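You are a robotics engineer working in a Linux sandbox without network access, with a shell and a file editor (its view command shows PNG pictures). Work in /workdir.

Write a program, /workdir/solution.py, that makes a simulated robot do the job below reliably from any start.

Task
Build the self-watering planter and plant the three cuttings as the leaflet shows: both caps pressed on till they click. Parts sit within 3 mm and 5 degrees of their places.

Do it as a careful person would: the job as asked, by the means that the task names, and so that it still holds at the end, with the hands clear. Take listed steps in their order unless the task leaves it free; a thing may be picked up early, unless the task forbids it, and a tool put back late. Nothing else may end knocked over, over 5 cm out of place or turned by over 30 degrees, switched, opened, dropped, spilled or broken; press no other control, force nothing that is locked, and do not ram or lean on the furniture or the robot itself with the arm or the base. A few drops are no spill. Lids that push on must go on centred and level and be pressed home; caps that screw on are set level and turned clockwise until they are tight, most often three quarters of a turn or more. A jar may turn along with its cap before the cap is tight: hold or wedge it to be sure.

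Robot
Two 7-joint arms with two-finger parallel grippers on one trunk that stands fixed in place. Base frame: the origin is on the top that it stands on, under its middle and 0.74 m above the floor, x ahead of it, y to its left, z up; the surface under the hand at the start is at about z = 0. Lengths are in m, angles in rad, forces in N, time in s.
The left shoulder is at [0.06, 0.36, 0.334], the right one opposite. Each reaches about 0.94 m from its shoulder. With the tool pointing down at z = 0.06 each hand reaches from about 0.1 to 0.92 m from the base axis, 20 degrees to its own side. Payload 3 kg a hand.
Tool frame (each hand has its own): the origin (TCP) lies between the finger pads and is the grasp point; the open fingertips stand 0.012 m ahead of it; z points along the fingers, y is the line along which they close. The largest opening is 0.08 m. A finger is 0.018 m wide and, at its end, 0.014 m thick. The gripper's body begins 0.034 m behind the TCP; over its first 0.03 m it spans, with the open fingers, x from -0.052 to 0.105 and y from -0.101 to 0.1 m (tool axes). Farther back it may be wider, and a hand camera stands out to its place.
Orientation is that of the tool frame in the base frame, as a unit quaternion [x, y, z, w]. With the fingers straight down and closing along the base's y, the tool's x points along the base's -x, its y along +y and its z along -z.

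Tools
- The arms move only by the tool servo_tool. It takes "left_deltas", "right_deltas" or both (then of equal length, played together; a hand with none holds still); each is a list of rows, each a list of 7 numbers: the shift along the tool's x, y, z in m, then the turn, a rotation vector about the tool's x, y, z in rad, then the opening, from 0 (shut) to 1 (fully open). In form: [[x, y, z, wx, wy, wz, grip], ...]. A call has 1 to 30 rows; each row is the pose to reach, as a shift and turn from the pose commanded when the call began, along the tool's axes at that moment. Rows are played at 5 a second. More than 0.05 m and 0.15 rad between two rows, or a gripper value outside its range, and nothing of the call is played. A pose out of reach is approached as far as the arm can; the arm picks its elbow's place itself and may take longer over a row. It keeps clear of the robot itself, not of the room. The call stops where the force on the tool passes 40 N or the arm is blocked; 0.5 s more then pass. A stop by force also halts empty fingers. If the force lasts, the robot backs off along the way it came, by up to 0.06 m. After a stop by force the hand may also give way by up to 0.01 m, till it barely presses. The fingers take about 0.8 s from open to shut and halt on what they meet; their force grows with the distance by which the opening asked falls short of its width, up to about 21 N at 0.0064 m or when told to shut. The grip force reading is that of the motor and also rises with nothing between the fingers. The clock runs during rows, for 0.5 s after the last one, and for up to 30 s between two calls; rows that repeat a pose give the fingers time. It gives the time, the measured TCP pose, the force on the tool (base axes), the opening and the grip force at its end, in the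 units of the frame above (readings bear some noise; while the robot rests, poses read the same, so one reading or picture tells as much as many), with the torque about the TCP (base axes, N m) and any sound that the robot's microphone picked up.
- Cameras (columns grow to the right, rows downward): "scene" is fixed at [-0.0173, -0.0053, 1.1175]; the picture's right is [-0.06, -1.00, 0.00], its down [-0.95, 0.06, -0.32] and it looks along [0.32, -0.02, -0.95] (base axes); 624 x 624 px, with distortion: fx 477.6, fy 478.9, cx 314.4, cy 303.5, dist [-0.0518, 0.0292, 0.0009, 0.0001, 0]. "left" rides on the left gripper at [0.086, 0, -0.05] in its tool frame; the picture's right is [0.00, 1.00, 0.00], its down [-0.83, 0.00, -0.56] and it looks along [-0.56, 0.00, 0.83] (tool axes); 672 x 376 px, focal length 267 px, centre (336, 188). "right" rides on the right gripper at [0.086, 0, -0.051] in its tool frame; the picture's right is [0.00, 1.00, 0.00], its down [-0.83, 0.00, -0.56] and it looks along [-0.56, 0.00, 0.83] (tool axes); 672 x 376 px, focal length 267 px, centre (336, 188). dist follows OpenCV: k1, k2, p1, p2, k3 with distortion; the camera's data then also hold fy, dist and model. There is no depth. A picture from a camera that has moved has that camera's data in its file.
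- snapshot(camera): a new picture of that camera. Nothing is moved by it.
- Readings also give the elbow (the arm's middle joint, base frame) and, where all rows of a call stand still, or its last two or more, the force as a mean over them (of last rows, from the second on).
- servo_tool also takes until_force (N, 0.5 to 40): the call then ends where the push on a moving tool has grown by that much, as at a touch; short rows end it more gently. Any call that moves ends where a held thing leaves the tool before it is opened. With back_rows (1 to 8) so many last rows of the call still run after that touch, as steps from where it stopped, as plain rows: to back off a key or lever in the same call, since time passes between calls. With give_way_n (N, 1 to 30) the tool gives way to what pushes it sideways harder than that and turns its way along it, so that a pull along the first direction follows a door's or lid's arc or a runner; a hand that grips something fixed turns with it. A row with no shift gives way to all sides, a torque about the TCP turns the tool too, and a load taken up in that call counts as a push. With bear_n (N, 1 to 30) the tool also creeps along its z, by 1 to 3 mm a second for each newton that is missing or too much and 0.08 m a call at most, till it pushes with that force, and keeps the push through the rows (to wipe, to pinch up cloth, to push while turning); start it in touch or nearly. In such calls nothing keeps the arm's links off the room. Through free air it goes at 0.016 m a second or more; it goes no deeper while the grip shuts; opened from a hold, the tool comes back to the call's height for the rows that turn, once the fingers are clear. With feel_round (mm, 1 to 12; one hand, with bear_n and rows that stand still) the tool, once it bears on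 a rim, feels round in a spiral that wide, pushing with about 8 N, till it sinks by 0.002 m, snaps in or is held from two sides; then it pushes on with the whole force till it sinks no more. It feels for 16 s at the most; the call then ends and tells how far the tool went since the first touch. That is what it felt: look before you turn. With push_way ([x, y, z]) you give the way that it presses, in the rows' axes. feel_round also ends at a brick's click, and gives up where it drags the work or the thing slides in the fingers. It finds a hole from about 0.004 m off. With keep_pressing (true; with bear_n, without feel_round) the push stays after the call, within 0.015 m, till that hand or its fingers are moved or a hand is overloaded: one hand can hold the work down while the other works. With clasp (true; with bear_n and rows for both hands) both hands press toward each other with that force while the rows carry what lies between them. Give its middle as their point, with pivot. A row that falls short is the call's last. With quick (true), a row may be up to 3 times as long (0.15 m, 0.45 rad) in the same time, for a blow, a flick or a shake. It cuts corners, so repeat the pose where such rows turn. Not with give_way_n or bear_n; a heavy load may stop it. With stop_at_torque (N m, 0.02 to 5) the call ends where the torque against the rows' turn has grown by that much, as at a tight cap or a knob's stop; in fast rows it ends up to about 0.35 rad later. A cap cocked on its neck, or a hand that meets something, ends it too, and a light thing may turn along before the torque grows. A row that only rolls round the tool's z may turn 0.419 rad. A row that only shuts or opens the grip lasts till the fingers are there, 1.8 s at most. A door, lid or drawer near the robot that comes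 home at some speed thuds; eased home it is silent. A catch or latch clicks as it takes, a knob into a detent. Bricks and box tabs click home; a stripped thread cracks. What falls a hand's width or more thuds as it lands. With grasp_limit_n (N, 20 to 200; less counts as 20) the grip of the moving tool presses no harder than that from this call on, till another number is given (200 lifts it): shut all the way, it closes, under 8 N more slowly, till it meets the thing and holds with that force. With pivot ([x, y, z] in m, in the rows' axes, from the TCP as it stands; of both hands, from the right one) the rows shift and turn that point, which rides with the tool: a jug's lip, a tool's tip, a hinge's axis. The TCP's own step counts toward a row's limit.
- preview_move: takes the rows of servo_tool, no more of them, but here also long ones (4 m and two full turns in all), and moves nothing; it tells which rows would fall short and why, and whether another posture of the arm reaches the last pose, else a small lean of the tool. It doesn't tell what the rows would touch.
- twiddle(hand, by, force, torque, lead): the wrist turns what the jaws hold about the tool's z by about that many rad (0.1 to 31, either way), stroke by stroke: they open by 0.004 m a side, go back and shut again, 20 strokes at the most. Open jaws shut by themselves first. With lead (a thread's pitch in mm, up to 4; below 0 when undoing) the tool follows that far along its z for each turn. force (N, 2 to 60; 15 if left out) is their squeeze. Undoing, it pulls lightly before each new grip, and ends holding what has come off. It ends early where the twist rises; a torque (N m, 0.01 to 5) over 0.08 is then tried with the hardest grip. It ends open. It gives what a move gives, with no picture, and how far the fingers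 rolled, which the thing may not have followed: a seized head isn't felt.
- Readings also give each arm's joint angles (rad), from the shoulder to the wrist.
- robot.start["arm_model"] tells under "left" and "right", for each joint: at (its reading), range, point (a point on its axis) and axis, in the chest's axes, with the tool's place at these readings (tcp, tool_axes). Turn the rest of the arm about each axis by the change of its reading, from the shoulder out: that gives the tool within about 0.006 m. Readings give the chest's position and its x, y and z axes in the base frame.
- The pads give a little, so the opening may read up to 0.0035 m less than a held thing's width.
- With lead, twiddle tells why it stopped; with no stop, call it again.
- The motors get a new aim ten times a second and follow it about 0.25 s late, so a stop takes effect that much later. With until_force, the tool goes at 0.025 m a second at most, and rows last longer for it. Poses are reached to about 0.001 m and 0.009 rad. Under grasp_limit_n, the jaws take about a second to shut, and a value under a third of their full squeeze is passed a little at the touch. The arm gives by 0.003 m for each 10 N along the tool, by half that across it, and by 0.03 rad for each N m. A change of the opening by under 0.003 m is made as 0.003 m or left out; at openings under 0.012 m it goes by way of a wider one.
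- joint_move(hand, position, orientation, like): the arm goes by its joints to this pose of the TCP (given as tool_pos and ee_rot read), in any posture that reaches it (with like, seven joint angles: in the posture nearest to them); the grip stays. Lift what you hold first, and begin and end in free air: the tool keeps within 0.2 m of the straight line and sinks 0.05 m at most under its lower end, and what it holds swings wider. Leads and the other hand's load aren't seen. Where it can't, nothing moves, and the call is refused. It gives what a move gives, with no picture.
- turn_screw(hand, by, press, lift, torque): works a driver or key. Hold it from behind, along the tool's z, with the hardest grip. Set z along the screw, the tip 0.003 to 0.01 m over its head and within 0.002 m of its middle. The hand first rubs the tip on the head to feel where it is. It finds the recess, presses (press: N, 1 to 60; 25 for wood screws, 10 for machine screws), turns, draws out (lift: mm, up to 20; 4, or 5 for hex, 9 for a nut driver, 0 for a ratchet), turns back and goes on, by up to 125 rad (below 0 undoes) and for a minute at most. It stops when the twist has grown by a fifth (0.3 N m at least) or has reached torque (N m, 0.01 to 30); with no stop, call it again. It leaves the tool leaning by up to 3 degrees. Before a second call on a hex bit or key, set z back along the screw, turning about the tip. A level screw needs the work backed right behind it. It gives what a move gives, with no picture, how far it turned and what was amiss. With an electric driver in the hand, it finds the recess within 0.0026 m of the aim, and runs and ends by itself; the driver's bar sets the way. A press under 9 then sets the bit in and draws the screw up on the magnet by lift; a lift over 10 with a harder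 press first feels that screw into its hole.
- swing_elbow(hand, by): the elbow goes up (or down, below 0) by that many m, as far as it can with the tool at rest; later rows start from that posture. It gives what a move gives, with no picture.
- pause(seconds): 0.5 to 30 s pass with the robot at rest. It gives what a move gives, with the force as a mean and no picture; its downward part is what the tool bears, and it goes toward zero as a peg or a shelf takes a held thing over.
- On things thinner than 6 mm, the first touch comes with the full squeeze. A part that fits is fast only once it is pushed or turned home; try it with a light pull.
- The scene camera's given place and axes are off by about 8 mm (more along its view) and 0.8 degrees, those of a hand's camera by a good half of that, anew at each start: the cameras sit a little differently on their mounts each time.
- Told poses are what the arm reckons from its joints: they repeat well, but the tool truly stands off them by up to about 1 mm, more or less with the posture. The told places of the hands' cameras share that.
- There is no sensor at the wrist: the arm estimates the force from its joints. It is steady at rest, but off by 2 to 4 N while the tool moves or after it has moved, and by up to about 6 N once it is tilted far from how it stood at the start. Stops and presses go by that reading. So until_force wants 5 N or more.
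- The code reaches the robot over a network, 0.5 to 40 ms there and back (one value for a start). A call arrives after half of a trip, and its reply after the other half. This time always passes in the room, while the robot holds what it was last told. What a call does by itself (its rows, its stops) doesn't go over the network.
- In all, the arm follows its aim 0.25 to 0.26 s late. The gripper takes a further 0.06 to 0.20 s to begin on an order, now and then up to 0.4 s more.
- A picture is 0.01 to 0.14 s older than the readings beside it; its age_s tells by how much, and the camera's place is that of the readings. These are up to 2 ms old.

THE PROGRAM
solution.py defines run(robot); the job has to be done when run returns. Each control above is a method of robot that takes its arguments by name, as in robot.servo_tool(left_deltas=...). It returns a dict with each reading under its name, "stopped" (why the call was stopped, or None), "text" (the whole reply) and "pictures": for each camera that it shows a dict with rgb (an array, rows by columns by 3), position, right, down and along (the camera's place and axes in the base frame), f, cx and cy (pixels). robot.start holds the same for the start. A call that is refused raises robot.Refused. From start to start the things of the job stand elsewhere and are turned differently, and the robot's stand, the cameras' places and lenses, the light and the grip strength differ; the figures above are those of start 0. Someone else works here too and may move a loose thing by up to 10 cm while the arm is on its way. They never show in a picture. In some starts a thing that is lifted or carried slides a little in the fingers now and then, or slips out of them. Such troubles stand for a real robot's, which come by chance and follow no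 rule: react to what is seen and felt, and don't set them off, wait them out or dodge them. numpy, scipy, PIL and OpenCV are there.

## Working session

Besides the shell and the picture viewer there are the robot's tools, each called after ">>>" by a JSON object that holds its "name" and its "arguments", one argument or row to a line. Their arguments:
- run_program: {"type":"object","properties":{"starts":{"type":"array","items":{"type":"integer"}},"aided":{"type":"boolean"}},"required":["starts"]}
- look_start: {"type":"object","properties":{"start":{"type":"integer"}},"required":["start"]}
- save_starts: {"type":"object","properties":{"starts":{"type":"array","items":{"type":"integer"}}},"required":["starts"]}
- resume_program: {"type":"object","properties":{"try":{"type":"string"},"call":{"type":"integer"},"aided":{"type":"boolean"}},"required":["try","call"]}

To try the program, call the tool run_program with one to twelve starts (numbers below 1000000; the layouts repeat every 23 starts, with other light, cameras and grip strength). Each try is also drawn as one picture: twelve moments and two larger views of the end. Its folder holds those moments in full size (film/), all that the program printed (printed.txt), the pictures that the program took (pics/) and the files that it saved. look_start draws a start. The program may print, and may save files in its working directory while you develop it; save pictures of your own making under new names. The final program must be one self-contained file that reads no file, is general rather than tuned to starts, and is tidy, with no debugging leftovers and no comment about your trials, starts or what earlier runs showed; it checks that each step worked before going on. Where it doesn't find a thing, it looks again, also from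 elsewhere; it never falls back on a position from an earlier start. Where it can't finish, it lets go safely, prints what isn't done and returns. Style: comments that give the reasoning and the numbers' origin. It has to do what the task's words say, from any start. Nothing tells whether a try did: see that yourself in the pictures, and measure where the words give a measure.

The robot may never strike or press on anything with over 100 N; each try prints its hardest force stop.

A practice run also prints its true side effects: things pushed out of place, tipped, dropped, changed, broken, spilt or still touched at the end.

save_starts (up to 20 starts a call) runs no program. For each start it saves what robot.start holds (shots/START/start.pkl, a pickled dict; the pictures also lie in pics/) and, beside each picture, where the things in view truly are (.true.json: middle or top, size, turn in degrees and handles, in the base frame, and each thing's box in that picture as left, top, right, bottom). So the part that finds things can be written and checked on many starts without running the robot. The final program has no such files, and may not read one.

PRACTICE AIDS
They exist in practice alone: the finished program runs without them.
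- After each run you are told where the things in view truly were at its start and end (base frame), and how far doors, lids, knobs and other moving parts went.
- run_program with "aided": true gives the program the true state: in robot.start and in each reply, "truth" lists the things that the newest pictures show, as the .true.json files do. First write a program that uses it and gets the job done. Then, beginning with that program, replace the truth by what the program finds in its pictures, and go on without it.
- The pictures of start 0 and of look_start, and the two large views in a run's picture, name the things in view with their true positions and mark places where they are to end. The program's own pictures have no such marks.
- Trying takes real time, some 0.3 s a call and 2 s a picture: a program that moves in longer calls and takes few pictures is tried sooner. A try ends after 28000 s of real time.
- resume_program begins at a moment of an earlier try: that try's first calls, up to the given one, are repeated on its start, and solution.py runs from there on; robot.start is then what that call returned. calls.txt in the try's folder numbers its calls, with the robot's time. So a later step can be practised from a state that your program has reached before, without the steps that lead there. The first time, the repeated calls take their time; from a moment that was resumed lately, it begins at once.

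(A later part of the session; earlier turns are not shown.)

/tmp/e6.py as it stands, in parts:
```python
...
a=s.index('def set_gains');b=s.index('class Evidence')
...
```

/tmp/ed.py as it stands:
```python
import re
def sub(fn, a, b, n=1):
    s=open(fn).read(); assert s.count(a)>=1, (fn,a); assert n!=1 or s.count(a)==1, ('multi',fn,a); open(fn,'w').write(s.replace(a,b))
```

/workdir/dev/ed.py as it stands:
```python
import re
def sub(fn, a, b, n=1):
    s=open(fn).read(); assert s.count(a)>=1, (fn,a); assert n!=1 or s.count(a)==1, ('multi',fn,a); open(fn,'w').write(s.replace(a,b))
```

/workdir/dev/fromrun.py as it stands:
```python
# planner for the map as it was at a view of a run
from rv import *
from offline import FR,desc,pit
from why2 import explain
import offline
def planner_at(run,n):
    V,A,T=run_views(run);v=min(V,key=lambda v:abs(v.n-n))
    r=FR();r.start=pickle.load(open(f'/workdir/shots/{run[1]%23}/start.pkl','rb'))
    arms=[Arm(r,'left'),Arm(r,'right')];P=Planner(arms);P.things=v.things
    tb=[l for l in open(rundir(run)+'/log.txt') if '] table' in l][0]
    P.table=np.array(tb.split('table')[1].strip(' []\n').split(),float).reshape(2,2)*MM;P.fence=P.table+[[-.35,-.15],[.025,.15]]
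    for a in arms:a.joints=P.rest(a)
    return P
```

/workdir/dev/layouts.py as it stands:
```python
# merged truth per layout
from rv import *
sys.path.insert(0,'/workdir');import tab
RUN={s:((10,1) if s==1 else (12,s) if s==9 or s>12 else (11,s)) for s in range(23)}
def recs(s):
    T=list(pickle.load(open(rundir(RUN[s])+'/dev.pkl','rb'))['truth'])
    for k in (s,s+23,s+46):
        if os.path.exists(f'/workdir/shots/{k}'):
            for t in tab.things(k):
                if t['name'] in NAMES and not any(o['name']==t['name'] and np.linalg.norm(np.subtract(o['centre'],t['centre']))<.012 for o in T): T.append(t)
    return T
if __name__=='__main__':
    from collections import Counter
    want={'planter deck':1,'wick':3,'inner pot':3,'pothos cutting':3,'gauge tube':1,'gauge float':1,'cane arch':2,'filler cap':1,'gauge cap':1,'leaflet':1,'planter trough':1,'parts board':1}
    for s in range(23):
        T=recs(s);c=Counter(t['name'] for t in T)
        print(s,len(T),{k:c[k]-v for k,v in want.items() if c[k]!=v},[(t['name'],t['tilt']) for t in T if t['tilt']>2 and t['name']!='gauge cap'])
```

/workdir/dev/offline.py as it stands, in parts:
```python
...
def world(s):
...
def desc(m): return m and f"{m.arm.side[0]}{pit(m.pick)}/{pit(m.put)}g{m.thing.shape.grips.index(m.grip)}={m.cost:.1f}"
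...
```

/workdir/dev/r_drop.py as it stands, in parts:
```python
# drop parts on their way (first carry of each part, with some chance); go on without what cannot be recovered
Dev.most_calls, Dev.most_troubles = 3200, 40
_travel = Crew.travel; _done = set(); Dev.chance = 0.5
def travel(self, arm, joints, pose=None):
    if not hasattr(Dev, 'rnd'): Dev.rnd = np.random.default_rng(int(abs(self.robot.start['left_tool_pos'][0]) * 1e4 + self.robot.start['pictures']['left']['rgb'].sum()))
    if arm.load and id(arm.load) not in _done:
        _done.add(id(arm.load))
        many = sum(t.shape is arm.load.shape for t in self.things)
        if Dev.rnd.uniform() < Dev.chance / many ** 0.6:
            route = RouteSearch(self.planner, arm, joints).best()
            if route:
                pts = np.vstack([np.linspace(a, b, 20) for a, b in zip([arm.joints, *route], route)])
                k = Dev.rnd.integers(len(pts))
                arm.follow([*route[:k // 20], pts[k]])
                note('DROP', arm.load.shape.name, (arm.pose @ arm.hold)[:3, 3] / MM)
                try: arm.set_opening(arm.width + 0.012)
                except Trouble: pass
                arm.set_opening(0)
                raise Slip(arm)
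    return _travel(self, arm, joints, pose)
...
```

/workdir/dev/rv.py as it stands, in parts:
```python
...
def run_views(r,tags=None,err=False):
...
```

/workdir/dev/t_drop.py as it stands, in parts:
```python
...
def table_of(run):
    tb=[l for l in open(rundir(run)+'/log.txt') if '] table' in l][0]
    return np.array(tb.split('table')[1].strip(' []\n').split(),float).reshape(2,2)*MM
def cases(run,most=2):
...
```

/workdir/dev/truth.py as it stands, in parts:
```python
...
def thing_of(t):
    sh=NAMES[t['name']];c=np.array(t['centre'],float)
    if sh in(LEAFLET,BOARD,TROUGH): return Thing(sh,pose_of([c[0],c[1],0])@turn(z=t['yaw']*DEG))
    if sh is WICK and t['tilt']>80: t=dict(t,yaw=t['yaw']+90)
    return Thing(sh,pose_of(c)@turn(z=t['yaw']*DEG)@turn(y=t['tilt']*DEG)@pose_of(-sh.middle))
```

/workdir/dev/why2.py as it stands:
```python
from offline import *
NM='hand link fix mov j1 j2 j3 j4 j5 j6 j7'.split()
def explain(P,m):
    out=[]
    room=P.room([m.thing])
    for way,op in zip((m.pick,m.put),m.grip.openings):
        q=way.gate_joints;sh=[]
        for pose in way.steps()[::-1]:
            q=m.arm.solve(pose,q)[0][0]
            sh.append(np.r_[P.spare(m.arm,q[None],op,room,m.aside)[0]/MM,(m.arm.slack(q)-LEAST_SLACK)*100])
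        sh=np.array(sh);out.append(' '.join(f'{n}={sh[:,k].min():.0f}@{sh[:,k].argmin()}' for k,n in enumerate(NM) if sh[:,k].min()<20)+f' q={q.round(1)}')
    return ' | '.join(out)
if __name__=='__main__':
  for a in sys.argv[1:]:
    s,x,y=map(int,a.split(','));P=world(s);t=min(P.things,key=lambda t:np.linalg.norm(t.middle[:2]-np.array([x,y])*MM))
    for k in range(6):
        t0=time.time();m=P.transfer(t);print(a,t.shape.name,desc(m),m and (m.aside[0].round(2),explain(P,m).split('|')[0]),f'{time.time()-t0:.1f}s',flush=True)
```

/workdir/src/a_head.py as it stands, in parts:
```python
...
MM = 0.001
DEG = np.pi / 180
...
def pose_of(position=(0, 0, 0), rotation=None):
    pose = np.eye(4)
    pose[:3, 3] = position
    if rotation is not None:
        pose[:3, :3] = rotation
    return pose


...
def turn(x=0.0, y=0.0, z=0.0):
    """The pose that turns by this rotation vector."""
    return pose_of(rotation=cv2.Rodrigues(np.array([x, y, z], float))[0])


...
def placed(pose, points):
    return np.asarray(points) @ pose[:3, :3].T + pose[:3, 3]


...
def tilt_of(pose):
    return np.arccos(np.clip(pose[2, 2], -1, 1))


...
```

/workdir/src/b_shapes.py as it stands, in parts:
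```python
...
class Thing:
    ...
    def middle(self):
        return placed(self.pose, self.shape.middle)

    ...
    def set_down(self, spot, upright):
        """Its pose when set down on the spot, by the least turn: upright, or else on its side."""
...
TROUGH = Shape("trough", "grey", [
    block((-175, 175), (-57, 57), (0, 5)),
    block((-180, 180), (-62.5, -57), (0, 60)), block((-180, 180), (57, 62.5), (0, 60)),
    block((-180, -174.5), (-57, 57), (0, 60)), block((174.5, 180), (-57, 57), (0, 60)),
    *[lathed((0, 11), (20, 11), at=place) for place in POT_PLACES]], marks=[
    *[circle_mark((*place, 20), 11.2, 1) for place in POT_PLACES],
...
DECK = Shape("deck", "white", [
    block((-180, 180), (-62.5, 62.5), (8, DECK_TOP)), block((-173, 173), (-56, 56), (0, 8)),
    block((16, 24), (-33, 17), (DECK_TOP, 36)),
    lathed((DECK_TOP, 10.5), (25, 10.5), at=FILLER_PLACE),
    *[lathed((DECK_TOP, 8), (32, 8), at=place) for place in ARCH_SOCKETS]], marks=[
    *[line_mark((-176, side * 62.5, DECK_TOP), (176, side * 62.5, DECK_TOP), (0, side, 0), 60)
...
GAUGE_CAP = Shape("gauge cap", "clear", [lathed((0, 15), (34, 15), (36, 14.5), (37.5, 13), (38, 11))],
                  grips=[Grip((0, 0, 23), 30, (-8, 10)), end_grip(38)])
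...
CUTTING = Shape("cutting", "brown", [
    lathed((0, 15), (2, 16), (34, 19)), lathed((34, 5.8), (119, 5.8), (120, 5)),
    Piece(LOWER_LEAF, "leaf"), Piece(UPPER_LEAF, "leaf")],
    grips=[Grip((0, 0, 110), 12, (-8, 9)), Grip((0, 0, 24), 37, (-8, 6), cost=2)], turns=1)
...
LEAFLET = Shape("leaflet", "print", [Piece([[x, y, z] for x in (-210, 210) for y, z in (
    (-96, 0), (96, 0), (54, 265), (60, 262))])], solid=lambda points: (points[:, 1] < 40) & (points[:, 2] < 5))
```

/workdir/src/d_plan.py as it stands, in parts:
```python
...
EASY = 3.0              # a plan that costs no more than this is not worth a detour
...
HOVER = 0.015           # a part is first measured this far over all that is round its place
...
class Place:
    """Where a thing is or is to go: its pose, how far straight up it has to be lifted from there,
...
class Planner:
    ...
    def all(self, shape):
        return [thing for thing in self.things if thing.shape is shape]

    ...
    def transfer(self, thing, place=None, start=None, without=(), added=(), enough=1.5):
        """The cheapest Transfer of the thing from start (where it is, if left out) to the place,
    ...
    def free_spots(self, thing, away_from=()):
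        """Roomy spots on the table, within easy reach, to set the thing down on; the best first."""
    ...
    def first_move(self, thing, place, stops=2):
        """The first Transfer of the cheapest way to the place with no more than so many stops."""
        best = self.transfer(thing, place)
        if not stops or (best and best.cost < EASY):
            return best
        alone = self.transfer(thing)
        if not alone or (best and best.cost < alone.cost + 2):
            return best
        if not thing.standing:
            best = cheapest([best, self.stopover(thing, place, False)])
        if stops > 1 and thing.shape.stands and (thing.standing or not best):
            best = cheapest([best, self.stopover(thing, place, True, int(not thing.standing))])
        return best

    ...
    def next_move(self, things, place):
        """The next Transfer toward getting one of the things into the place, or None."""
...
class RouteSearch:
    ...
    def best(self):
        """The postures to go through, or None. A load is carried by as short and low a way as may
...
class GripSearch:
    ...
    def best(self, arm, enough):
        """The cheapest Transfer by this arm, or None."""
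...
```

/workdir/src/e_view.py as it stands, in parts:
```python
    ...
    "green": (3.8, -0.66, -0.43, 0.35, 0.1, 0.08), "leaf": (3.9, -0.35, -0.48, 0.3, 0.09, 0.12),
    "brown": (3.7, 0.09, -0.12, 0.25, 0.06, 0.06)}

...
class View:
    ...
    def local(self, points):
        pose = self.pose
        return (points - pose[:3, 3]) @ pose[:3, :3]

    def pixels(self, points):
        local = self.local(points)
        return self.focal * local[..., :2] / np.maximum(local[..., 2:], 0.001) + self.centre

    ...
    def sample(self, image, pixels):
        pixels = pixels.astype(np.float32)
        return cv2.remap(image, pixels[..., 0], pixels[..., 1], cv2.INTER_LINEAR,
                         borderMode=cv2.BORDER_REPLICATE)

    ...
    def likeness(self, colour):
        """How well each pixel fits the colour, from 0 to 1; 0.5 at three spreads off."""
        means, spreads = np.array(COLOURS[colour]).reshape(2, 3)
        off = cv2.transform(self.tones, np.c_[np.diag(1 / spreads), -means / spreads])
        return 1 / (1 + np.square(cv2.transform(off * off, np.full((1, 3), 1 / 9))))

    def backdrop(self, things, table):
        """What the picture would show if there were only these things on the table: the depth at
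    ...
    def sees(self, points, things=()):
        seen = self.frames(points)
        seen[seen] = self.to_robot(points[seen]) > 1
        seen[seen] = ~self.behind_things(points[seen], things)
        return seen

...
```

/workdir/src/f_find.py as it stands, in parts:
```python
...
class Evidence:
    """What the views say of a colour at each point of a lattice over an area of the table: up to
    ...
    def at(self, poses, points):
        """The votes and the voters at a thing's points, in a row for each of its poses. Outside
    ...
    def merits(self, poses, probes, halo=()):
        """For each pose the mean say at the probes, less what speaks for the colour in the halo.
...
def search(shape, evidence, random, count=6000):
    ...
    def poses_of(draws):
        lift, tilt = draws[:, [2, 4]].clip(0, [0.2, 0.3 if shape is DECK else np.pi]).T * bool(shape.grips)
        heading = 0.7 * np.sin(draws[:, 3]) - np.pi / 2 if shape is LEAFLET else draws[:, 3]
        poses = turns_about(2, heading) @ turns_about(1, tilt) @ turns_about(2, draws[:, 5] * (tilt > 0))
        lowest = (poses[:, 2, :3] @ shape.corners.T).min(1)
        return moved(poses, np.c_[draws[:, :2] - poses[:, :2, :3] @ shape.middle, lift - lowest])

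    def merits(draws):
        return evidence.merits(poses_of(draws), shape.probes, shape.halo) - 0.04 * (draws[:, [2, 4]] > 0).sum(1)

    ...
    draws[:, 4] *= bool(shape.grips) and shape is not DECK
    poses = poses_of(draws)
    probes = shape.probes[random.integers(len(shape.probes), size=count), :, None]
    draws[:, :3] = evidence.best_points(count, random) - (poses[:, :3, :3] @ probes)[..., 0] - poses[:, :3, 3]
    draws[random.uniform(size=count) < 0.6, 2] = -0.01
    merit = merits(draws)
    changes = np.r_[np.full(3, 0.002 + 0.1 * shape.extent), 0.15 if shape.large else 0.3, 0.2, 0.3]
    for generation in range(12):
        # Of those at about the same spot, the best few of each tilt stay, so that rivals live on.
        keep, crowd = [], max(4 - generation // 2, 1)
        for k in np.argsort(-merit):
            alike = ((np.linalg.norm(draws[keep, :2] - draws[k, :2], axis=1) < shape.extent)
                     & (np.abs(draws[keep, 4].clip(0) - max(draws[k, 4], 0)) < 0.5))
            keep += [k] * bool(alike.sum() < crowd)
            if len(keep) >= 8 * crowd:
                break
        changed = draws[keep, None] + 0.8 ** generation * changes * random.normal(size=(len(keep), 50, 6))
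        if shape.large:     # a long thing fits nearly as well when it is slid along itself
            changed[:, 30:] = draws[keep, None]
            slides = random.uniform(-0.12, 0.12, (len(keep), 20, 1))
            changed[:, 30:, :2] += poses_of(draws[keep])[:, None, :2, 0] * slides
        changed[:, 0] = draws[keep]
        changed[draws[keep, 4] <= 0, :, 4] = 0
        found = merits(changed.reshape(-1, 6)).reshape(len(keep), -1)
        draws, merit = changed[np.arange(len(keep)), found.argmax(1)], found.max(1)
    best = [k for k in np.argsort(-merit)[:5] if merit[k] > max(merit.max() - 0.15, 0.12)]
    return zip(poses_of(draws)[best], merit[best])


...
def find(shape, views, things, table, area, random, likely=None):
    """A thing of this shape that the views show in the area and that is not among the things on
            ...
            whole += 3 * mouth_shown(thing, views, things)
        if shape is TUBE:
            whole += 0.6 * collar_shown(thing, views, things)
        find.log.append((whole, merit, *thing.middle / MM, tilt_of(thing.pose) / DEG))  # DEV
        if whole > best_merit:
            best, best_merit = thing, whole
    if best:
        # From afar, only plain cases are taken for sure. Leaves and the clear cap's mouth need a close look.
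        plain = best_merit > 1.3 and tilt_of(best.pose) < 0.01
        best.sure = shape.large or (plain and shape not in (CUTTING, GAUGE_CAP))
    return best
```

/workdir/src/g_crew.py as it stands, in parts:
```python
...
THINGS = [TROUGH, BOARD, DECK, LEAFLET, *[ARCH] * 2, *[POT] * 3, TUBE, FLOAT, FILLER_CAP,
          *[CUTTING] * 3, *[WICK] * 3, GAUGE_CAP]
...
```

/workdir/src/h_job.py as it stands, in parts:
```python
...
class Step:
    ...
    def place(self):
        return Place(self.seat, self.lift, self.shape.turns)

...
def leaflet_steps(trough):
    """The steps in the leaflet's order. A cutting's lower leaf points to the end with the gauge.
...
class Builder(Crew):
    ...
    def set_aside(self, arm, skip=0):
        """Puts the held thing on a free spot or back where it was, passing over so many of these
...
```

```bash
cd /workdir && cat > /tmp/e4.py <<'E'
from ed import sub
F='/workdir/src/f_find.py'
sub(F,'''        if shape.large:     # a long thing fits nearly as well when it is slid along itself
            changed[:, 30:] = draws[keep, None]
            slides = random.uniform(-0.12, 0.12, (len(keep), 20, 1))
            changed[:, 30:, :2] += poses_of(draws[keep])[:, None, :2, 0] * slides
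''','''        if shape.extent > 0.045:    # a long thing fits nearly as well when it is slid along itself
            slides = 0.7 * shape.extent * random.uniform(-1, 1, (len(keep), 20, 1))
            changed[:, 30:] = draws[keep, None]
            changed[:, 30:, :3] += poses_of(draws[keep])[:, None, :3, 0 if shape.large else 2] * slides
''')
sub(F,'''        plain = best_merit > 1.3 and tilt_of(best.pose) < 0.01
        best.sure = shape.large or (plain and shape not in (CUTTING, GAUGE_CAP))
''','''        best.sure = (best_merit > 1.3 and tilt_of(best.pose) < 0.01 and best.bottom < 0.025
                     and shape not in (CUTTING, GAUGE_CAP))
''')
E
./py /tmp/e4.py; export OMP_NUM_THREADS=1; for s in 0 1 2 3; do SEED=$s ./py dev/t_drop.py 2>&1 | tail -40 | grep -v "(22, 10)\|(24, 33)"; done
```

```text
BAD (32, 4) 939 near cutting [0.285, 0.124, 0.104] 0 (28, 0, np.False_) 0.86/0.15@287,125,131/0
61 good 2 bad 89 s
BAD (32, 4) 939 near cutting [0.285, 0.124, 0.104] 0 (28, 0, np.False_) 0.85/0.15@287,125,131/0
BAD (32, 4) 956 inspect cutting [0.285, 0.124, 0.104] 0 None 0.75/0.15@285,124,112/0
BAD (32, 5) 1115 near cutting [0.291, 0.127, 0.089] 80 (35, 43, np.False_) 0.89/0.21@315,122,113/36 0.79/0.18@330,142,96/0
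BAD (32, 7) 474 near deck [0.307, 0.1, 0.075] 4 None 0.79/0.26@307,150,70/0 0.79/0.26@307,144,70/0
58 good 5 bad 101 s
BAD (32, 4) 939 near cutting [0.285, 0.124, 0.104] 0 (28, 0, np.False_) 0.85/0.15@287,125,131/0
BAD (32, 4) 956 inspect cutting [0.285, 0.124, 0.104] 0 None 0.75/0.14@285,124,112/0
BAD (32, 5) 1115 near cutting [0.291, 0.127, 0.089] 80 (32, 43, np.False_) 0.89/0.20@312,121,112/37 0.78/0.18@332,136,96/0
BAD (32, 5) 1334 inspect cutting [0.293, 0.129, 0.089] 80 None 0.70/0.23@310,138,112/42 0.65/0.20@334,137,119/0
BAD (32, 7) 474 near deck [0.307, 0.1, 0.075] 4 None 0.68/0.26@310,76,46/10 0.64/0.26@308,73,18/0
57 good 6 bad 100 s
BAD (32, 4) 939 near cutting [0.285, 0.124, 0.104] 0 (28, 0, np.False_) 0.85/0.15@287,125,131/0
BAD (32, 5) 789 near gauge cap [0.249, 0.48, 0.015] 90 None 0.79/0.16@249,480,20/71 0.76/0.14@256,448,34/68
BAD (32, 7) 474 near deck [0.307, 0.1, 0.075] 4 None 0.67/0.26@309,77,51/11 0.66/0.26@308,76,18/0
59 good 4 bad 102 s
```

```bash
cd /workdir && cat > /tmp/t4.py <<'E'
from t_drop import *
for vs,sh,things,table,area,t in cases((32,7)):
    if sh is not DECK: continue
    beh=[t for t in things if t.shape is not TROUGH]
    ev=Evidence(vs,sh.colour,beh,table,area,.15)
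    for z in (18,46,70,75):
      for y in (77,100,140):
        p=pose_of([.307,y*MM,z*MM])@turn(z=-90*DEG)@pose_of(-sh.middle)
        v,w=ev.at(p[None],sh.probes)
        print(z,y,ev.merits(p[None],sh.probes,sh.halo),ev.merits(p[None],sh.probes),v.mean(),w.mean())
    p=pose_of([.307,.1,.075])@turn(z=-90*DEG)@pose_of(-sh.middle)
    for v in vs:
        pts=placed(p,sh.probes);pts=pts[v.sees(pts)];tn=v.sample(v.tones,v.pixels(pts)[None])[0];print(v.arm.side,np.median(tn,0),np.median(v.sample(v.likeness('white'),v.pixels(pts)[None])))
    d,b,_=vs[0].backdrop(beh,table);cv2.imwrite('/tmp/a.png',np.hstack([vs[0].likeness('white'),b])*255)
# cutting tones
S={'stem':[], 'plug':[]}
for run in [(32,2),(32,3),(32,4),(32,5),(28,62),(28,63),(28,64),(28,65),(28,66),(28,67)]:
    V,A,T=run_views(run,['inspect cutting'],err=True);own={'stem':[],'plug':[]}
    for v in V[:25]:
        for t in v.e['truth'] or []:
            if 'cutting' in t['name'] and t['tilt']==0:
                th=thing_of(t)
                for k,pts in (('stem',[[0,0,z] for z in range(90,116,3)]),('plug',[[0,0,z] for z in range(18,30,2)])):
                    pts=placed(th.pose,np.array(pts)*MM);pts=pts[v.sees(pts,[o for o in v.things if o.shape is not CUTTING])]
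                    if len(pts) and v.local(pts)[:,2].max()<.3: own[k]+=list(v.sample(v.tones,v.pixels(pts)[None])[0])
    print(run,*[(k,np.median(own[k],0),1.48*np.median(np.abs(own[k]-np.median(own[k],0)),0)) for k in own if own[k]])
E
export OMP_NUM_THREADS=1; ./py /tmp/t4.py
```

```text
18 77 [0.17] [0.37] 1.6738272 3.7666876
18 100 [0.14] [0.4] 1.861526 3.8714995
18 140 [0.23] [0.4] 1.8523456 3.8414161
46 77 [0.19] [0.38] 1.7231022 3.6813958
46 100 [0.18] [0.44] 2.018085 3.7986138
46 140 [0.25] [0.4] 1.8515906 3.8411913
70 77 [0.2] [0.36] 1.6234844 3.6052423
70 100 [0.35] [0.49] 2.1922076 3.6707196
70 140 [0.24] [0.32] 1.4463867 3.7854748
75 77 [0.2] [0.36] 1.6009594 3.5540345
75 100 [0.38] [0.49] 2.183944 3.6450372
75 140 [0.24] [0.31] 1.3518182 3.7451825
left [4.99 0.   0.02] 0.5689847
left [5.01 0.   0.02] 0.61364746
left [5.06 0.   0.02] 0.7185973
left [5.12 0.   0.02] 0.81700075
(32, 2) ('stem', array([ 3.73,  0.22, -0.22], dtype=float32), array([0.18, 0.02, 0.04], dtype=float32)) ('plug', array([ 3.57,  0.08, -0.12], dtype=float32), array([0.32, 0.14, 0.1 ], dtype=float32))
(32, 3) ('stem', array([ 3.71,  0.23, -0.24], dtype=float32), array([0.25, 0.02, 0.03], dtype=float32)) ('plug', array([ 3.72,  0.07, -0.13], dtype=float32), array([0.27, 0.1 , 0.1 ], dtype=float32))
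(32, 4) ('stem', array([ 3.91,  0.26, -0.21], dtype=float32), array([0.36, 0.02, 0.02], dtype=float32)) ('plug', array([ 3.74,  0.1 , -0.08], dtype=float32), array([0.3 , 0.1 , 0.06], dtype=float32))
(32, 5) ('stem', array([ 3.79,  0.24, -0.23], dtype=float32), array([0.27, 0.02, 0.04], dtype=float32)) ('plug', array([ 3.88,  0.09, -0.08], dtype=float32), array([0.24, 0.03, 0.04], dtype=float32))
(28, 62) ('stem', array([ 3.91,  0.23, -0.21], dtype=float32), array([0.29, 0.02, 0.03], dtype=float32)) ('plug', array([ 3.86,  0.09, -0.08], dtype=float32), array([0.19, 0.03, 0.03], dtype=float32))
(28, 63) ('stem', array([ 3.67,  0.22, -0.23], dtype=float32), array([0.19, 0.03, 0.04], dtype=float32)) ('plug', array([ 3.55,  0.08, -0.1 ], dtype=float32), array([0.37, 0.04, 0.05], dtype=float32))
(28, 64) ('stem', array([ 3.77,  0.24, -0.24], dtype=float32), array([0.32, 0.02, 0.05], dtype=float32)) ('plug', array([ 3.53,  0.1 , -0.16], dtype=float32), array([0.32, 0.11, 0.14], dtype=float32))
(28, 65) ('stem', array([ 3.81,  0.25, -0.23], dtype=float32), array([0.31, 0.02, 0.03], dtype=float32)) ('plug', array([ 3.82,  0.09, -0.15], dtype=float32), array([0.19, 0.14, 0.13], dtype=float32))
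(28, 66) ('stem', array([ 3.9 ,  0.23, -0.22], dtype=float32), array([0.27, 0.02, 0.03], dtype=float32)) ('plug', array([ 3.68,  0.08, -0.09], dtype=float32), array([0.25, 0.06, 0.05], dtype=float32))
(28, 67) ('stem', array([ 3.96,  0.26, -0.25], dtype=float32), array([0.35, 0.02, 0.03], dtype=float32)) ('plug', array([ 3.78,  0.1 , -0.17], dtype=float32), array([0.22, 0.12, 0.14], dtype=float32))[ WARN:0@2.260] global loadsave.cpp:1063 imwrite_ Unsupported depth image for selected encoder is fallbacked to CV_8U.
```

```bash
cd /workdir && cat > /tmp/e5.py <<'E'
from ed import sub
F='/workdir/src/f_find.py'
sub('/workdir/src/e_view.py','"brown": (3.7, 0.09, -0.12, 0.25, 0.06, 0.06)','"brown": (3.75, 0.16, -0.16, 0.28, 0.055, 0.055)')
sub(F,'''        # Of those at about the same spot, the best few of each tilt stay, so that rivals live on.
''','''        # At about the same spot, the best few of each height and tilt stay, so that rivals live on.
''')
sub(F,'''                     & (np.abs(draws[keep, 4].clip(0) - max(draws[k, 4], 0)) < 0.5))''','''                     & (np.abs(draws[keep, 2:5:2].clip(0) - draws[k, 2:5:2].clip(0)) < [0.02, 0.5]).all(1))''')
E
./py /tmp/e5.py; export OMP_NUM_THREADS=1; for s in 0 1 2 3; do SEED=$s ./py dev/t_drop.py 2>&1 | tail -40 | grep -v "(22, 10)\|(24, 33)"; done
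```

```text
62 good 1 bad 107 s
62 good 1 bad 105 s
62 good 1 bad 96 s
BAD (32, 5) 789 near gauge cap [0.249, 0.48, 0.015] 90 None 0.79/0.16@249,480,20/71 0.76/0.14@256,448,34/68
61 good 2 bad 113 s
```

```bash
cd /workdir && export OMP_NUM_THREADS=1; GHOST=1 timeout 570 ./py dev/t_find.py 1 4 9 12 22 7 2>&1 | cut -c1-200
```

```text
1 104s gauge cap[113. 641.  15.] d[-0.1 -3.9  9.1] ax88 y-0.0 1.08/0.25@112,637,24/32 1.00/0.26@115,633,19/179
   ghosts - - - 0.91/0.16@398,660,19/0
4 80s leaflet[665.  70. 132.] d[-21.2 -12.9   0. ] ax0 y2.3 2.07/0.70@643,57,132/0
   filler cap[ 96. 238.  10.] d[-0.1 -2.4  3.3] ax13 y-0.0 1.93/0.57@95,235,13/12 1.90/0.63@97,234,15/21
   ghosts - - - 0.59/0.13@268,454,19/0
9 92s cutting NONE 
   ghosts - - - -
12 92s leaflet[665. -30. 132.] d[-26.4  15.4   0. ] ax0 y2.4 2.01/0.71@638,-14,132/0 1.94/0.67@638,-14,132/0
   wick[ 256. -195.   17.] d[2.  1.7 1.5] ax24 y-0.0 1.34/0.34@257,-193,18/156 1.33/0.34@257,-194,18/22
   ghosts - - - -
22 101s leaflet[665. 170. 132.] d[-47.6  28.5   0. ] ax0 y0.0 1.89/0.65@617,198,132/0 1.83/0.61@617,198,132/0
   ghosts - - - 0.74/0.14@257,488,19/0
7 97s wick[ 145. -268.   18.] d[-4.2 -4.1  0.4] ax26 y-0.0 1.82/0.57@140,-272,18/25 1.79/0.50@143,-267,15/1
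   ghosts - - - -
```

```bash
cd /workdir && ls runs | grep -v "^00\|^01" | tr '\n' ' '; cat > dev/t_survey.py <<'E'
# ./py dev/t_survey.py run,start ... : the survey's find with the saved views of a newer run
from offline import *
from t_drop import table_of
for a in sys.argv[1:]:
    run=tuple(map(int,a.split(',')));V,A,_=run_views(run,['survey','calib'],err=True);P=world(run[1]%23);tb=table_of(run);t0=time.time();rnd=np.random.default_rng(0)
    nx=run_views(run,err=True)[0][len(V)]
    for s in A: A[s].camera_error=[v for v in run_views(run)[0] if v.arm.side==s][-1].e['err']
    known=[t for t in nx.things if t.shape is TROUGH];out=[]
    for sh in THINGS[1:]:
        t=find(sh,V,known,tb,tb,rnd);L=' '.join('%.2f/%.2f@%d,%d,%d/%d'%l for l in sorted(find.log,reverse=True)[:2])
        if t:
            known.append(t);u=min(P.all(sh),key=lambda u:np.linalg.norm(u.middle-t.middle));d=np.linalg.norm(t.middle-u.middle)/MM
            if sh is not LEAFLET and (d>(6 if t.sure else 15) or max(find.log)[0]<1.15): out.append(f'{sh.name} d{d:.0f} sure {t.sure} {L}')
        else: out.append(f'{sh.name} NONE {L}')
    print(run,f'{time.time()-t0:.0f}s unsure',sum(not t.sure for t in known),'\n   '.join(out),flush=True)
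E
export OMP_NUM_THREADS=1; timeout 570 ./py dev/t_survey.py 21,9 24,32 30,78 22,12 2>&1 | cut -c1-200
```

```text
020_start2 021_start0 021_start15 021_start17 021_start3 021_start4 021_start5 021_start6 021_start9 022_start1 022_start10 022_start12 022_start13 022_start16 022_start19 022_start20 022_start8 023_start1 024_start24 024_start25 024_start30 024_start32 024_start33 024_start34 024_start37 024_start38 025_start24 026_start41 026_start44 026_start45 026_start48 026_start53 026_start56 026_start60 026_start61 027_start56 028_start62 028_start63 028_start64 028_start65 028_start66 028_start67 028_start68 028_start69 029_start70 029_start71 029_start72 029_start73 029_start74 029_start75 029_start76 029_start77 030_start116 030_start139 030_start78 030_start93 031_start139 031_start80 031_start82 032_start11 032_start2 032_start3 032_start4 032_start5 032_start7 (21, 9) 82s unsure 4 
(24, 32) 94s unsure 4 
(30, 78) 91s unsure 5 
(22, 12) 94s unsure 5 
```

```bash
cd /workdir
awk '/#1215/{p=1} /#1285/{p=0} p' runs/032_start5/log.txt | grep -v "view cost\|arrived" | cut -c1-210
```

```text
[1948s #1215] inspect cutting 5 [453.  31.  15.] 1.42/0.35@453,31,14/98 0.74/0.28@414,15,60/0 [-1.7  2.2 -1.1] tilt 98.9/99 yaw -67.2/-68.0
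[1948s #1215] PLAN cutting left [453.3  31.2  14.9] g 0 p10y20 p10y54 21.90 [427.5  65.8  24.2]
[1991s #1222]   measure cutting 0.80 369 0.7661688 [ 1.5 -0.9  0.3] err [-0.1  1.  -0.8] tilt 98.9/99 yaw -67.5/-68.0
[1991s #1222]   measure cutting 0.80 369 0.7661723 [0.  0.  0.3] err [-0.1  1.  -0.8] tilt 98.9/99 yaw -67.5/-68.0
[1992s #1224]   measure cutting 0.78 423 0.7683365 [ 0.2 -0.   0.5] err [ 0.1  1.  -0.6] tilt 98.9/99 yaw -67.5/-68.0
[1992s #1224]   measure cutting 0.80 792 0.76791614 [-0.1  0.   0.6] err [ 0.1  1.  -0.5] tilt 98.9/99 yaw -67.5/-68.0
[1996s #1227]   measure cutting 0.67 1290 0.78644294 [-0.1  0.1  1.7] err [-0.   1.1  0.5] tilt 98.9/99 yaw -67.5/-68.0
[1999s #1228]   width 10.80
[2001s #1230]   hold 0.50 0.66 443 [ 0.3  0.3 -0.5] [0.6 0.6 0. ] err [-0.1  1.3  0.1] tilt 99.5/99 yaw -67.3/-68.0
[2001s #1230]   hold 3.00 0.65 443 [ 0.3  0.3 -0.6] [0.6 0.6 0. ] err [-0.1  1.3  0.3] tilt 99.5/99 yaw -67.3/-68.0
[2001s #1230]   hold 7.00 0.65 443 [ 0.3  0.3 -0.6] [0.6 0.6 0. ] err [-0.1  1.3  0.3] tilt 99.5/99 yaw -67.3/-68.0
[2006s #1235]   hold 0.50 0.63 443 [ 0.1  0.  -0.1] [ 0.  -0.  -0.1] err [-0.2  0.9 -0.3] tilt 99.4/99 yaw -33.0/-34.0
[2006s #1235]   hold 3.00 0.63 443 [ 0.1  0.  -0.1] [ 0.  -0.  -0.1] err [-0.2  0.9 -0.3] tilt 99.4/99 yaw -33.0/-34.0
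[2006s #1235]   hold 7.00 0.63 443 [ 0.1  0.  -0.1] [ 0.  -0.  -0.1] err [-0.2  0.9 -0.3] tilt 99.4/99 yaw -33.0/-34.0
[2007s #1237]   hold 0.50 0.62 443 [ 0. -0. -0.] [-0.  0. -0.] err [-0.5  0.9  0.1] tilt 99.0/98 yaw -33.0/-34.0
[2007s #1237]   hold 3.00 0.61 443 [ 0. -0. -0.] [-0.  0. -0.] err [-0.5  0.9  0.1] tilt 99.0/98 yaw -33.0/-34.0
[2007s #1237]   hold 7.00 0.63 443 [-0. -0.  0.] [-0. -0.  0.] err [-0.4  1.   0. ] tilt 99.0/98 yaw -33.1/-34.0
[2012s #1240]   fed True [ 1.5 -0.6  0.4] [ 0.5  1.7 -3.2]
[2017s #1244]   measure cutting 0.66 464 0.7846102 [0.4 0.8 0.9] err [-0.2  1.3 -0.3] tilt 98.9/99 yaw -33.2/-33.0
[2017s #1244]   TRUE ([0.464, 0.113, 0.016], [-0.022, 0.054], 99, -33.0) None
[2019s #1245] PLAN cutting right [463.8 114.3  14.9] g 0 p-30y-124 p70y-172 14.84 True
[2051s #1246]   posture left [-6.1 -0.   5.9 -0.1  0.3  0.2 -0.3] [ 0.7 -0.1  0.   2.   0.2  1.3  0.5]
[2065s #1254]   measure cutting 0.91 246 0.5690838 [-2.9  0.2 -0. ] err [-3.1  1.4 -1.2] tilt 98.9/99 yaw -33.3/-33.0
[2065s #1254]   measure cutting 0.91 246 0.56876355 [-0.1 -0.1 -0.1] err [-3.1  1.3 -1.2] tilt 98.9/99 yaw -33.3/-33.0
[2066s #1256]   measure cutting 0.87 279 0.5256619 [-0.5  0.1 -0.1] err [-3.4  1.3 -1.2] tilt 98.9/99 yaw -33.5/-33.0
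[2066s #1256]   measure cutting 0.87 525 0.54761624 [ 0.3  0.  -0. ] err [-3.2  1.4 -1.1] tilt 98.9/99 yaw -33.4/-33.0
[2070s #1259]   measure cutting 0.87 638 0.53302485 [0.1 0.1 0.1] err [-3.1  1.6 -1. ] tilt 98.9/99 yaw -33.3/-33.0
[2073s #1260]   width 10.40
[2074s #1262]   hold 0.50 0.62 80 [-0.3 -0.1 -0.3] [ 0.4  0.2 -0.1] err [-3.3  0.9 -0.4] tilt 98.6/98 yaw -33.5/-33.0
[2074s #1262]   hold 3.00 0.98 83 [ 0.7 -1.  -1.3] [-3.8  0.7  1.6] err [-2.6  2.1 -0.4] tilt 98.2/98 yaw -33.0/-33.0
[2074s #1262]   hold 7.00 0.98 83 [ 0.9 -1.  -1.6] [-3.9  0.7  1.6] err [-2.4  2.4 -0.3] tilt 98.1/98 yaw -32.9/-33.0
[2089s #1271]   hold 0.50 0.24 83 [ 0.1 -0.1  0.4] [-0.   0.8  0.3] err [ 8.   3.6 -0.1] tilt 2.0/9 yaw -94.5/-95.0
[2089s #1271]   hold 3.00 0.48 97 [ 1.1 -0.4  5.1] [-1.5 -1.   0.5] err [11.5  3.8 -1.1] tilt 0.3/9 yaw -96.0/-95.0
[2089s #1271]   hold 7.00 0.37 89 [-1.9 -0.   8.2] [-1.8 -2.2  0.4] err [12.5  3.5 -5.2] tilt 1.0/9 yaw -96.3/-95.0
[2089s #1271]   measure deck 0.88 110 0.7148821 [ 0.1 -0.5 -0.2] err [-1.2  0.9 -0.2] tilt 0.0/0 yaw -90.0/-90.0
[2092s #1273]   hold 0.50 0.41 93 [-0.3 -0.3 -0.4] [ 0.2 -0.2  0. ] err [ 9.5  4.9 -4.8] tilt 1.2/7 yaw -89.5/-94.0
[2092s #1273]   hold 3.00 0.47 89 [-0.1  0.3 -1.6] [ 0.9 -2.2 -0.6] err [ 7.1  3.7 -4.8] tilt 1.1/7 yaw -88.6/-94.0
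[2092s #1273]   hold 7.00 0.48 94 [-0.3  0.3 -1.4] [ 1.3 -3.1 -0.6] err [ 6.6  3.7 -5.3] tilt 2.0/7 yaw -88.2/-94.0
[2092s #1273]   measure deck 0.88 105 0.70172316 [-0.1 -0.1 -0.1] err [-1.2  0.7 -0.1] tilt 0.0/0 yaw -90.0/-90.0
[2095s #1275]   fed True [ 0.4  0.2 41.4] [-3.7  2.9  4. ]
[2112s #1276]   felt [-0.2  1.1 39.9] [-2.3 -0.6  8.4]
[2112s #1277]   hold 0.50 0.32 94 [ 0.1 -0.4  0.1] [0.2 0.3 0.1] err [  5.    6.  -14.2] tilt 0.1/4 yaw -89.9/-97.0
[2112s #1277]   hold 3.00 0.52 123 [ 7.9 -1.3 -2.5] [-2.3 -4.6  0.6] err [ 1.7  5.3 -7. ] tilt 4.9/4 yaw -92.3/-97.0
[2112s #1277]   hold 7.00 0.60 140 [13.9 -1.1 -7.3] [-5.9 -5.3  0.6] err [-1.   2.8  0.1] tilt 5.9/4 yaw -95.7/-97.0
[2114s #1280]   hold 0.50 0.54 140 [ 0.2 -0.   0. ] [ 0.2 -0.3  0.3] err [-1.2  2.7  0.1] tilt 6.7/4 yaw -101.1/-102.0
[2114s #1280]   hold 3.00 0.71 132 [-0.2 -0.7 -2. ] [-4.3  0.   0.2] err [-3.1  1.6  0.5] tilt 6.7/4 yaw -105.4/-102.0
[2114s #1280]   hold 7.00 0.69 130 [ 0.4 -0.7 -2.6] [-4.4  0.3  0.2] err [-3.3  1.6  1.4] tilt 6.4/4 yaw -105.5/-102.0
[2114s #1280]   measure deck 0.90 109 0.7103745 [-0.4  1.1 -0.3] err [-1.7  0.8 -0.3] tilt 0.0/0 yaw -90.0/-90.0
[2119s #1281] STOP servo_tool stopped in row 20 (right hand): the force on the tool passed its limit at 44 N (the readings are from after the stop); the commanded pose is
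[2119s #1281] TROUBLE the right hand was stopped: stopped in row 20 (right hand): the force on the tool passed its limit at 44 N (the readings are from after the stop); the commanded pose is now the measured on
```

```bash
cd /workdir && cat > /tmp/t5.py <<'E'
from fromrun import *
for run,n in (((32,4),1008),((32,5),1215),((32,5),1330),((24,38),766)):
    P=planner_at(run,n)
    steps=leaflet_steps(P.all(TROUGH)[0]); st=[s for s in steps if s.shape is CUTTING][-1]
    for c in P.all(CUTTING):
        if c.standing or c.middle[2]>.04: continue
        t0=time.time();print(run,n,(c.middle/MM).round(),round(tilt_of(c.pose)/DEG),'alone',desc(P.transfer(c)),'direct',desc(P.transfer(c,st.place)),flush=True)
        m=P.next_move([c],st.place);print('   next',m and (m.thing.shape.name,desc(m),m.place is st.place or ((placed(m.place.pose,m.thing.shape.middle)/MM).round(),round(tilt_of(m.place.pose)/DEG))),round(time.time()-t0),'s',flush=True)
E
export OMP_NUM_THREADS=1; timeout 570 ./py /tmp/t5.py
```

```text
(32, 4) 1008 [161. 263.  17.] 93 alone r-28/-28g1=4.0 direct None
   next ('cutting', 'r-19/-19g1=22.3', (array([456.,  -6.,  17.]), 93)) 123 s
(32, 5) 1215 [453.  32.  15.] 99 alone l7/7g0=1.2 direct None
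   next ('cutting', 'r12/12g0=7.4', (array([462.,  -6.,  15.]), 99)) 92 s
(24, 38) 766 [531. -51.  22.] 84 alone r26/26g0=0.2 direct None
   next ('cutting', 'r23/23g0=4.2', (array([296., 103.,  22.]), 84)) 55 s
```

```bash
cd /workdir && cat > /tmp/e6.py <<'E'
from ed import sub
sub('/workdir/src/d_plan.py','''(thing.standing or not best):''','''(thing.standing or not best or best.cost > 2 * EASY):''')
E
./py /tmp/e6.py; cat > /tmp/t6.py <<'E'
from fromrun import *
for run,n in (((32,4),1008),((32,5),1215),((24,38),766)):
    P=planner_at(run,n)
    for c in P.all(CUTTING):
        if c.standing or c.middle[2]>.04: continue
        spot=P.free_spots(c)[0]
        for name,cc in (('here',c),('free',None)):
            start=None if cc else Place(c.set_down(spot,False),turns=0,spot=True)
            for g in CUTTING.grips[:]:
                gs=CUTTING.grips;CUTTING.grips=[g]
                m=P.transfer(c,Place(c.set_down(spot,True),HOVER,0,spot=True),start);CUTTING.grips=gs
                print(run,name,round(tilt_of(c.pose)/DEG),'to upright',desc(m),m and explain(P,m)[:200],flush=True)
E
export OMP_NUM_THREADS=1; timeout 570 ./py /tmp/t6.py
```

```text
(32, 4) here 93 to upright None None
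(32, 4) here 93 to upright None None
(32, 4) free 93 to upright l-15/79g0=1.0  q=[-0.   0.4  0.   2.6  1.2  0.3 -2.5] | j4=17@0 q=[-0.4  0.3  0.   2.8  1.9  1.3  0.1]
(32, 4) free 93 to upright None None
(32, 5) here 99 to upright l12/-87g0=4.9 hand=2@4 q=[ 0.9  0.6 -0.3  2.1  0.6  0.6  0.4] | hand=8@3 link=20@3 q=[ 0.4  0.6 -0.1  2.2  1.6  1.6 -2.8]
(32, 5) here 99 to upright None None
(32, 5) free 99 to upright l32/-67g0=2.6 hand=10@4 q=[ 0.8  0.8  0.1  1.6 -0.4  1.2 -0.3] |  q=[ 0.2  0.5  0.2  2.2  1.4  1.1 -2.6]
(32, 5) free 99 to upright None None
(24, 38) here 84 to upright r27/84g0=1.2 hand=11@4 q=[ 0.7  0.8 -0.1  1.8 -0.5  0.9 -2.3] |  q=[0.5 0.9 0.3 1.7 0.8 1.7 0.6]
(24, 38) here 84 to upright None None
(24, 38) free 84 to upright r-25/64g0=0.9  q=[ 1.2  0.7  0.   1.8 -0.4  1.  -2.9] |  q=[0.9 0.9 0.1 1.5 0.4 1.9 0.4]
(24, 38) free 84 to upright None None
```

```bash
cd /workdir && sed -i 's/if Dev.rnd.uniform() < Dev.chance \/ many \*\* 0.6:/if Dev.rnd.uniform() < {CUTTING: .45, ARCH: .55, DECK: .5, WICK: .1, POT: .15}.get(arm.load.shape, .3):/' dev/r_drop.py && cat > build_drop <<'E'
#!/bin/bash
./build dev/r_drop.py && sed -i 's/troubles > 20 or/troubles > 60 or/; s/range(8 \* len(self.steps))/range(200)/; s/^        print(f"Trouble: {trouble}.")$/        pass/' solution.py
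E
chmod +x build_drop; sed -i 's/3200, 40/2400, 30/' dev/r_drop.py; ./build_drop; cat > dev/drops.sh <<'E'
#!/bin/bash
# dev/drops.sh run : what happened after each drop
for d in /workdir/runs/$1_start*; do echo "== $d"; grep "DROP\|TROUBLE\|GIVE\|inspect \|\] find \|STOP" $d/log.txt | grep -v "slipped out\|left the tool\|it sank and" | awk '/DROP/{p=1} p' | sed 's/ [0-9.]*\/[-0-9.]*@[^ ]*//2; s/^\[[0-9]*s /[/' | cut -c1-${3:-130} | head -${2:-30}; done
E
chmod +x dev/drops.sh
```

```text
2639 solution.py
```

```bash
cd /workdir && ls && ls runs | tail -5 && wc -l src/*.py solution.py && cat build_drop && cat dev/drops.sh && cat dev/r_drop.py
```

```text
bak
build
build_drop
dev
pics
py
runs
shots
solution.py
src
start0
tab.py
032_start2
032_start3
032_start4
032_start5
032_start7
   140 src/a_head.py
   273 src/b_shapes.py
   228 src/c_arm.py
   621 src/d_plan.py
   298 src/e_view.py
   245 src/f_find.py
   244 src/g_crew.py
   468 src/h_job.py
  2639 solution.py
  5156 total
#!/bin/bash
./build dev/r_drop.py && sed -i 's/troubles > 20 or/troubles > 60 or/; s/range(8 \* len(self.steps))/range(200)/; s/^        print(f"Trouble: {trouble}.")$/        pass/' solution.py
#!/bin/bash
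# dev/drops.sh run : what happened after each drop
for d in /workdir/runs/$1_start*; do echo "== $d"; grep "DROP\|TROUBLE\|GIVE\|inspect \|\] find \|STOP" $d/log.txt | grep -v "slipped out\|left the tool\|it sank and" | awk '/DROP/{p=1} p' | sed 's/ [0-9.]*\/[-0-9.]*@[^ ]*//2; s/^\[[0-9]*s /[/' | cut -c1-${3:-130} | head -${2:-30}; done
# drop parts on their way (first carry of each part, with some chance); go on without what cannot be recovered
Dev.most_calls, Dev.most_troubles = 2400, 30
_travel = Crew.travel; _done = set(); Dev.chance = 0.5
def travel(self, arm, joints, pose=None):
    if not hasattr(Dev, 'rnd'): Dev.rnd = np.random.default_rng(int(abs(self.robot.start['left_tool_pos'][0]) * 1e4 + self.robot.start['pictures']['left']['rgb'].sum()))
    if arm.load and id(arm.load) not in _done:
        _done.add(id(arm.load))
        many = sum(t.shape is arm.load.shape for t in self.things)
        if Dev.rnd.uniform() < {CUTTING: .45, ARCH: .55, DECK: .5, WICK: .1, POT: .15}.get(arm.load.shape, .3):
            route = RouteSearch(self.planner, arm, joints).best()
            if route:
                pts = np.vstack([np.linspace(a, b, 20) for a, b in zip([arm.joints, *route], route)])
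                k = Dev.rnd.integers(len(pts))
                arm.follow([*route[:k // 20], pts[k]])
                note('DROP', arm.load.shape.name, (arm.pose @ arm.hold)[:3, 3] / MM)
                try: arm.set_opening(arm.width + 0.012)
                except Trouble: pass
                arm.set_opening(0)
                raise Slip(arm)
    return _travel(self, arm, joints, pose)
Crew.travel = travel
def give_up(self, shape, why):
    note('GIVE UP', shape.name, why)
    gone = [s for s in self.steps if s.shape is shape and not s.thing][-1:]
    for s in self.steps:
        if s.base in gone: gone.append(s)
    self.steps = [s for s in self.steps if s not in gone]
_update = Crew.update_map
def update_map(self):
    try: _update(self)
    except DeadEnd as e:
        for t in [t for t in self.things if t.lost or not t.sure]:
            if t.shape.large: raise
            self.things.remove(t); give_up(self, t.shape, e)
Crew.update_map = update_map
_advance = Builder.advance; _fails = {}
def advance(self, step):
    try: _advance(self, step)
    except Trouble as e:
        _fails[id(step)] = _fails.get(id(step), 0) + 1
        if _fails[id(step)] >= 6 and step.shape is not DECK: give_up(self, step.shape, e)
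        raise
Builder.advance = advance
import inspect as _i
_run = run
def run(robot):
    t0 = time.process_time()
    try: _run(Spy(robot))
    except Exception: note(traceback.format_exc()); print(Dev.lines[-1][-900:])
    note('cpu', time.process_time() - t0, 'MB', Dev.mem()); dump()
```

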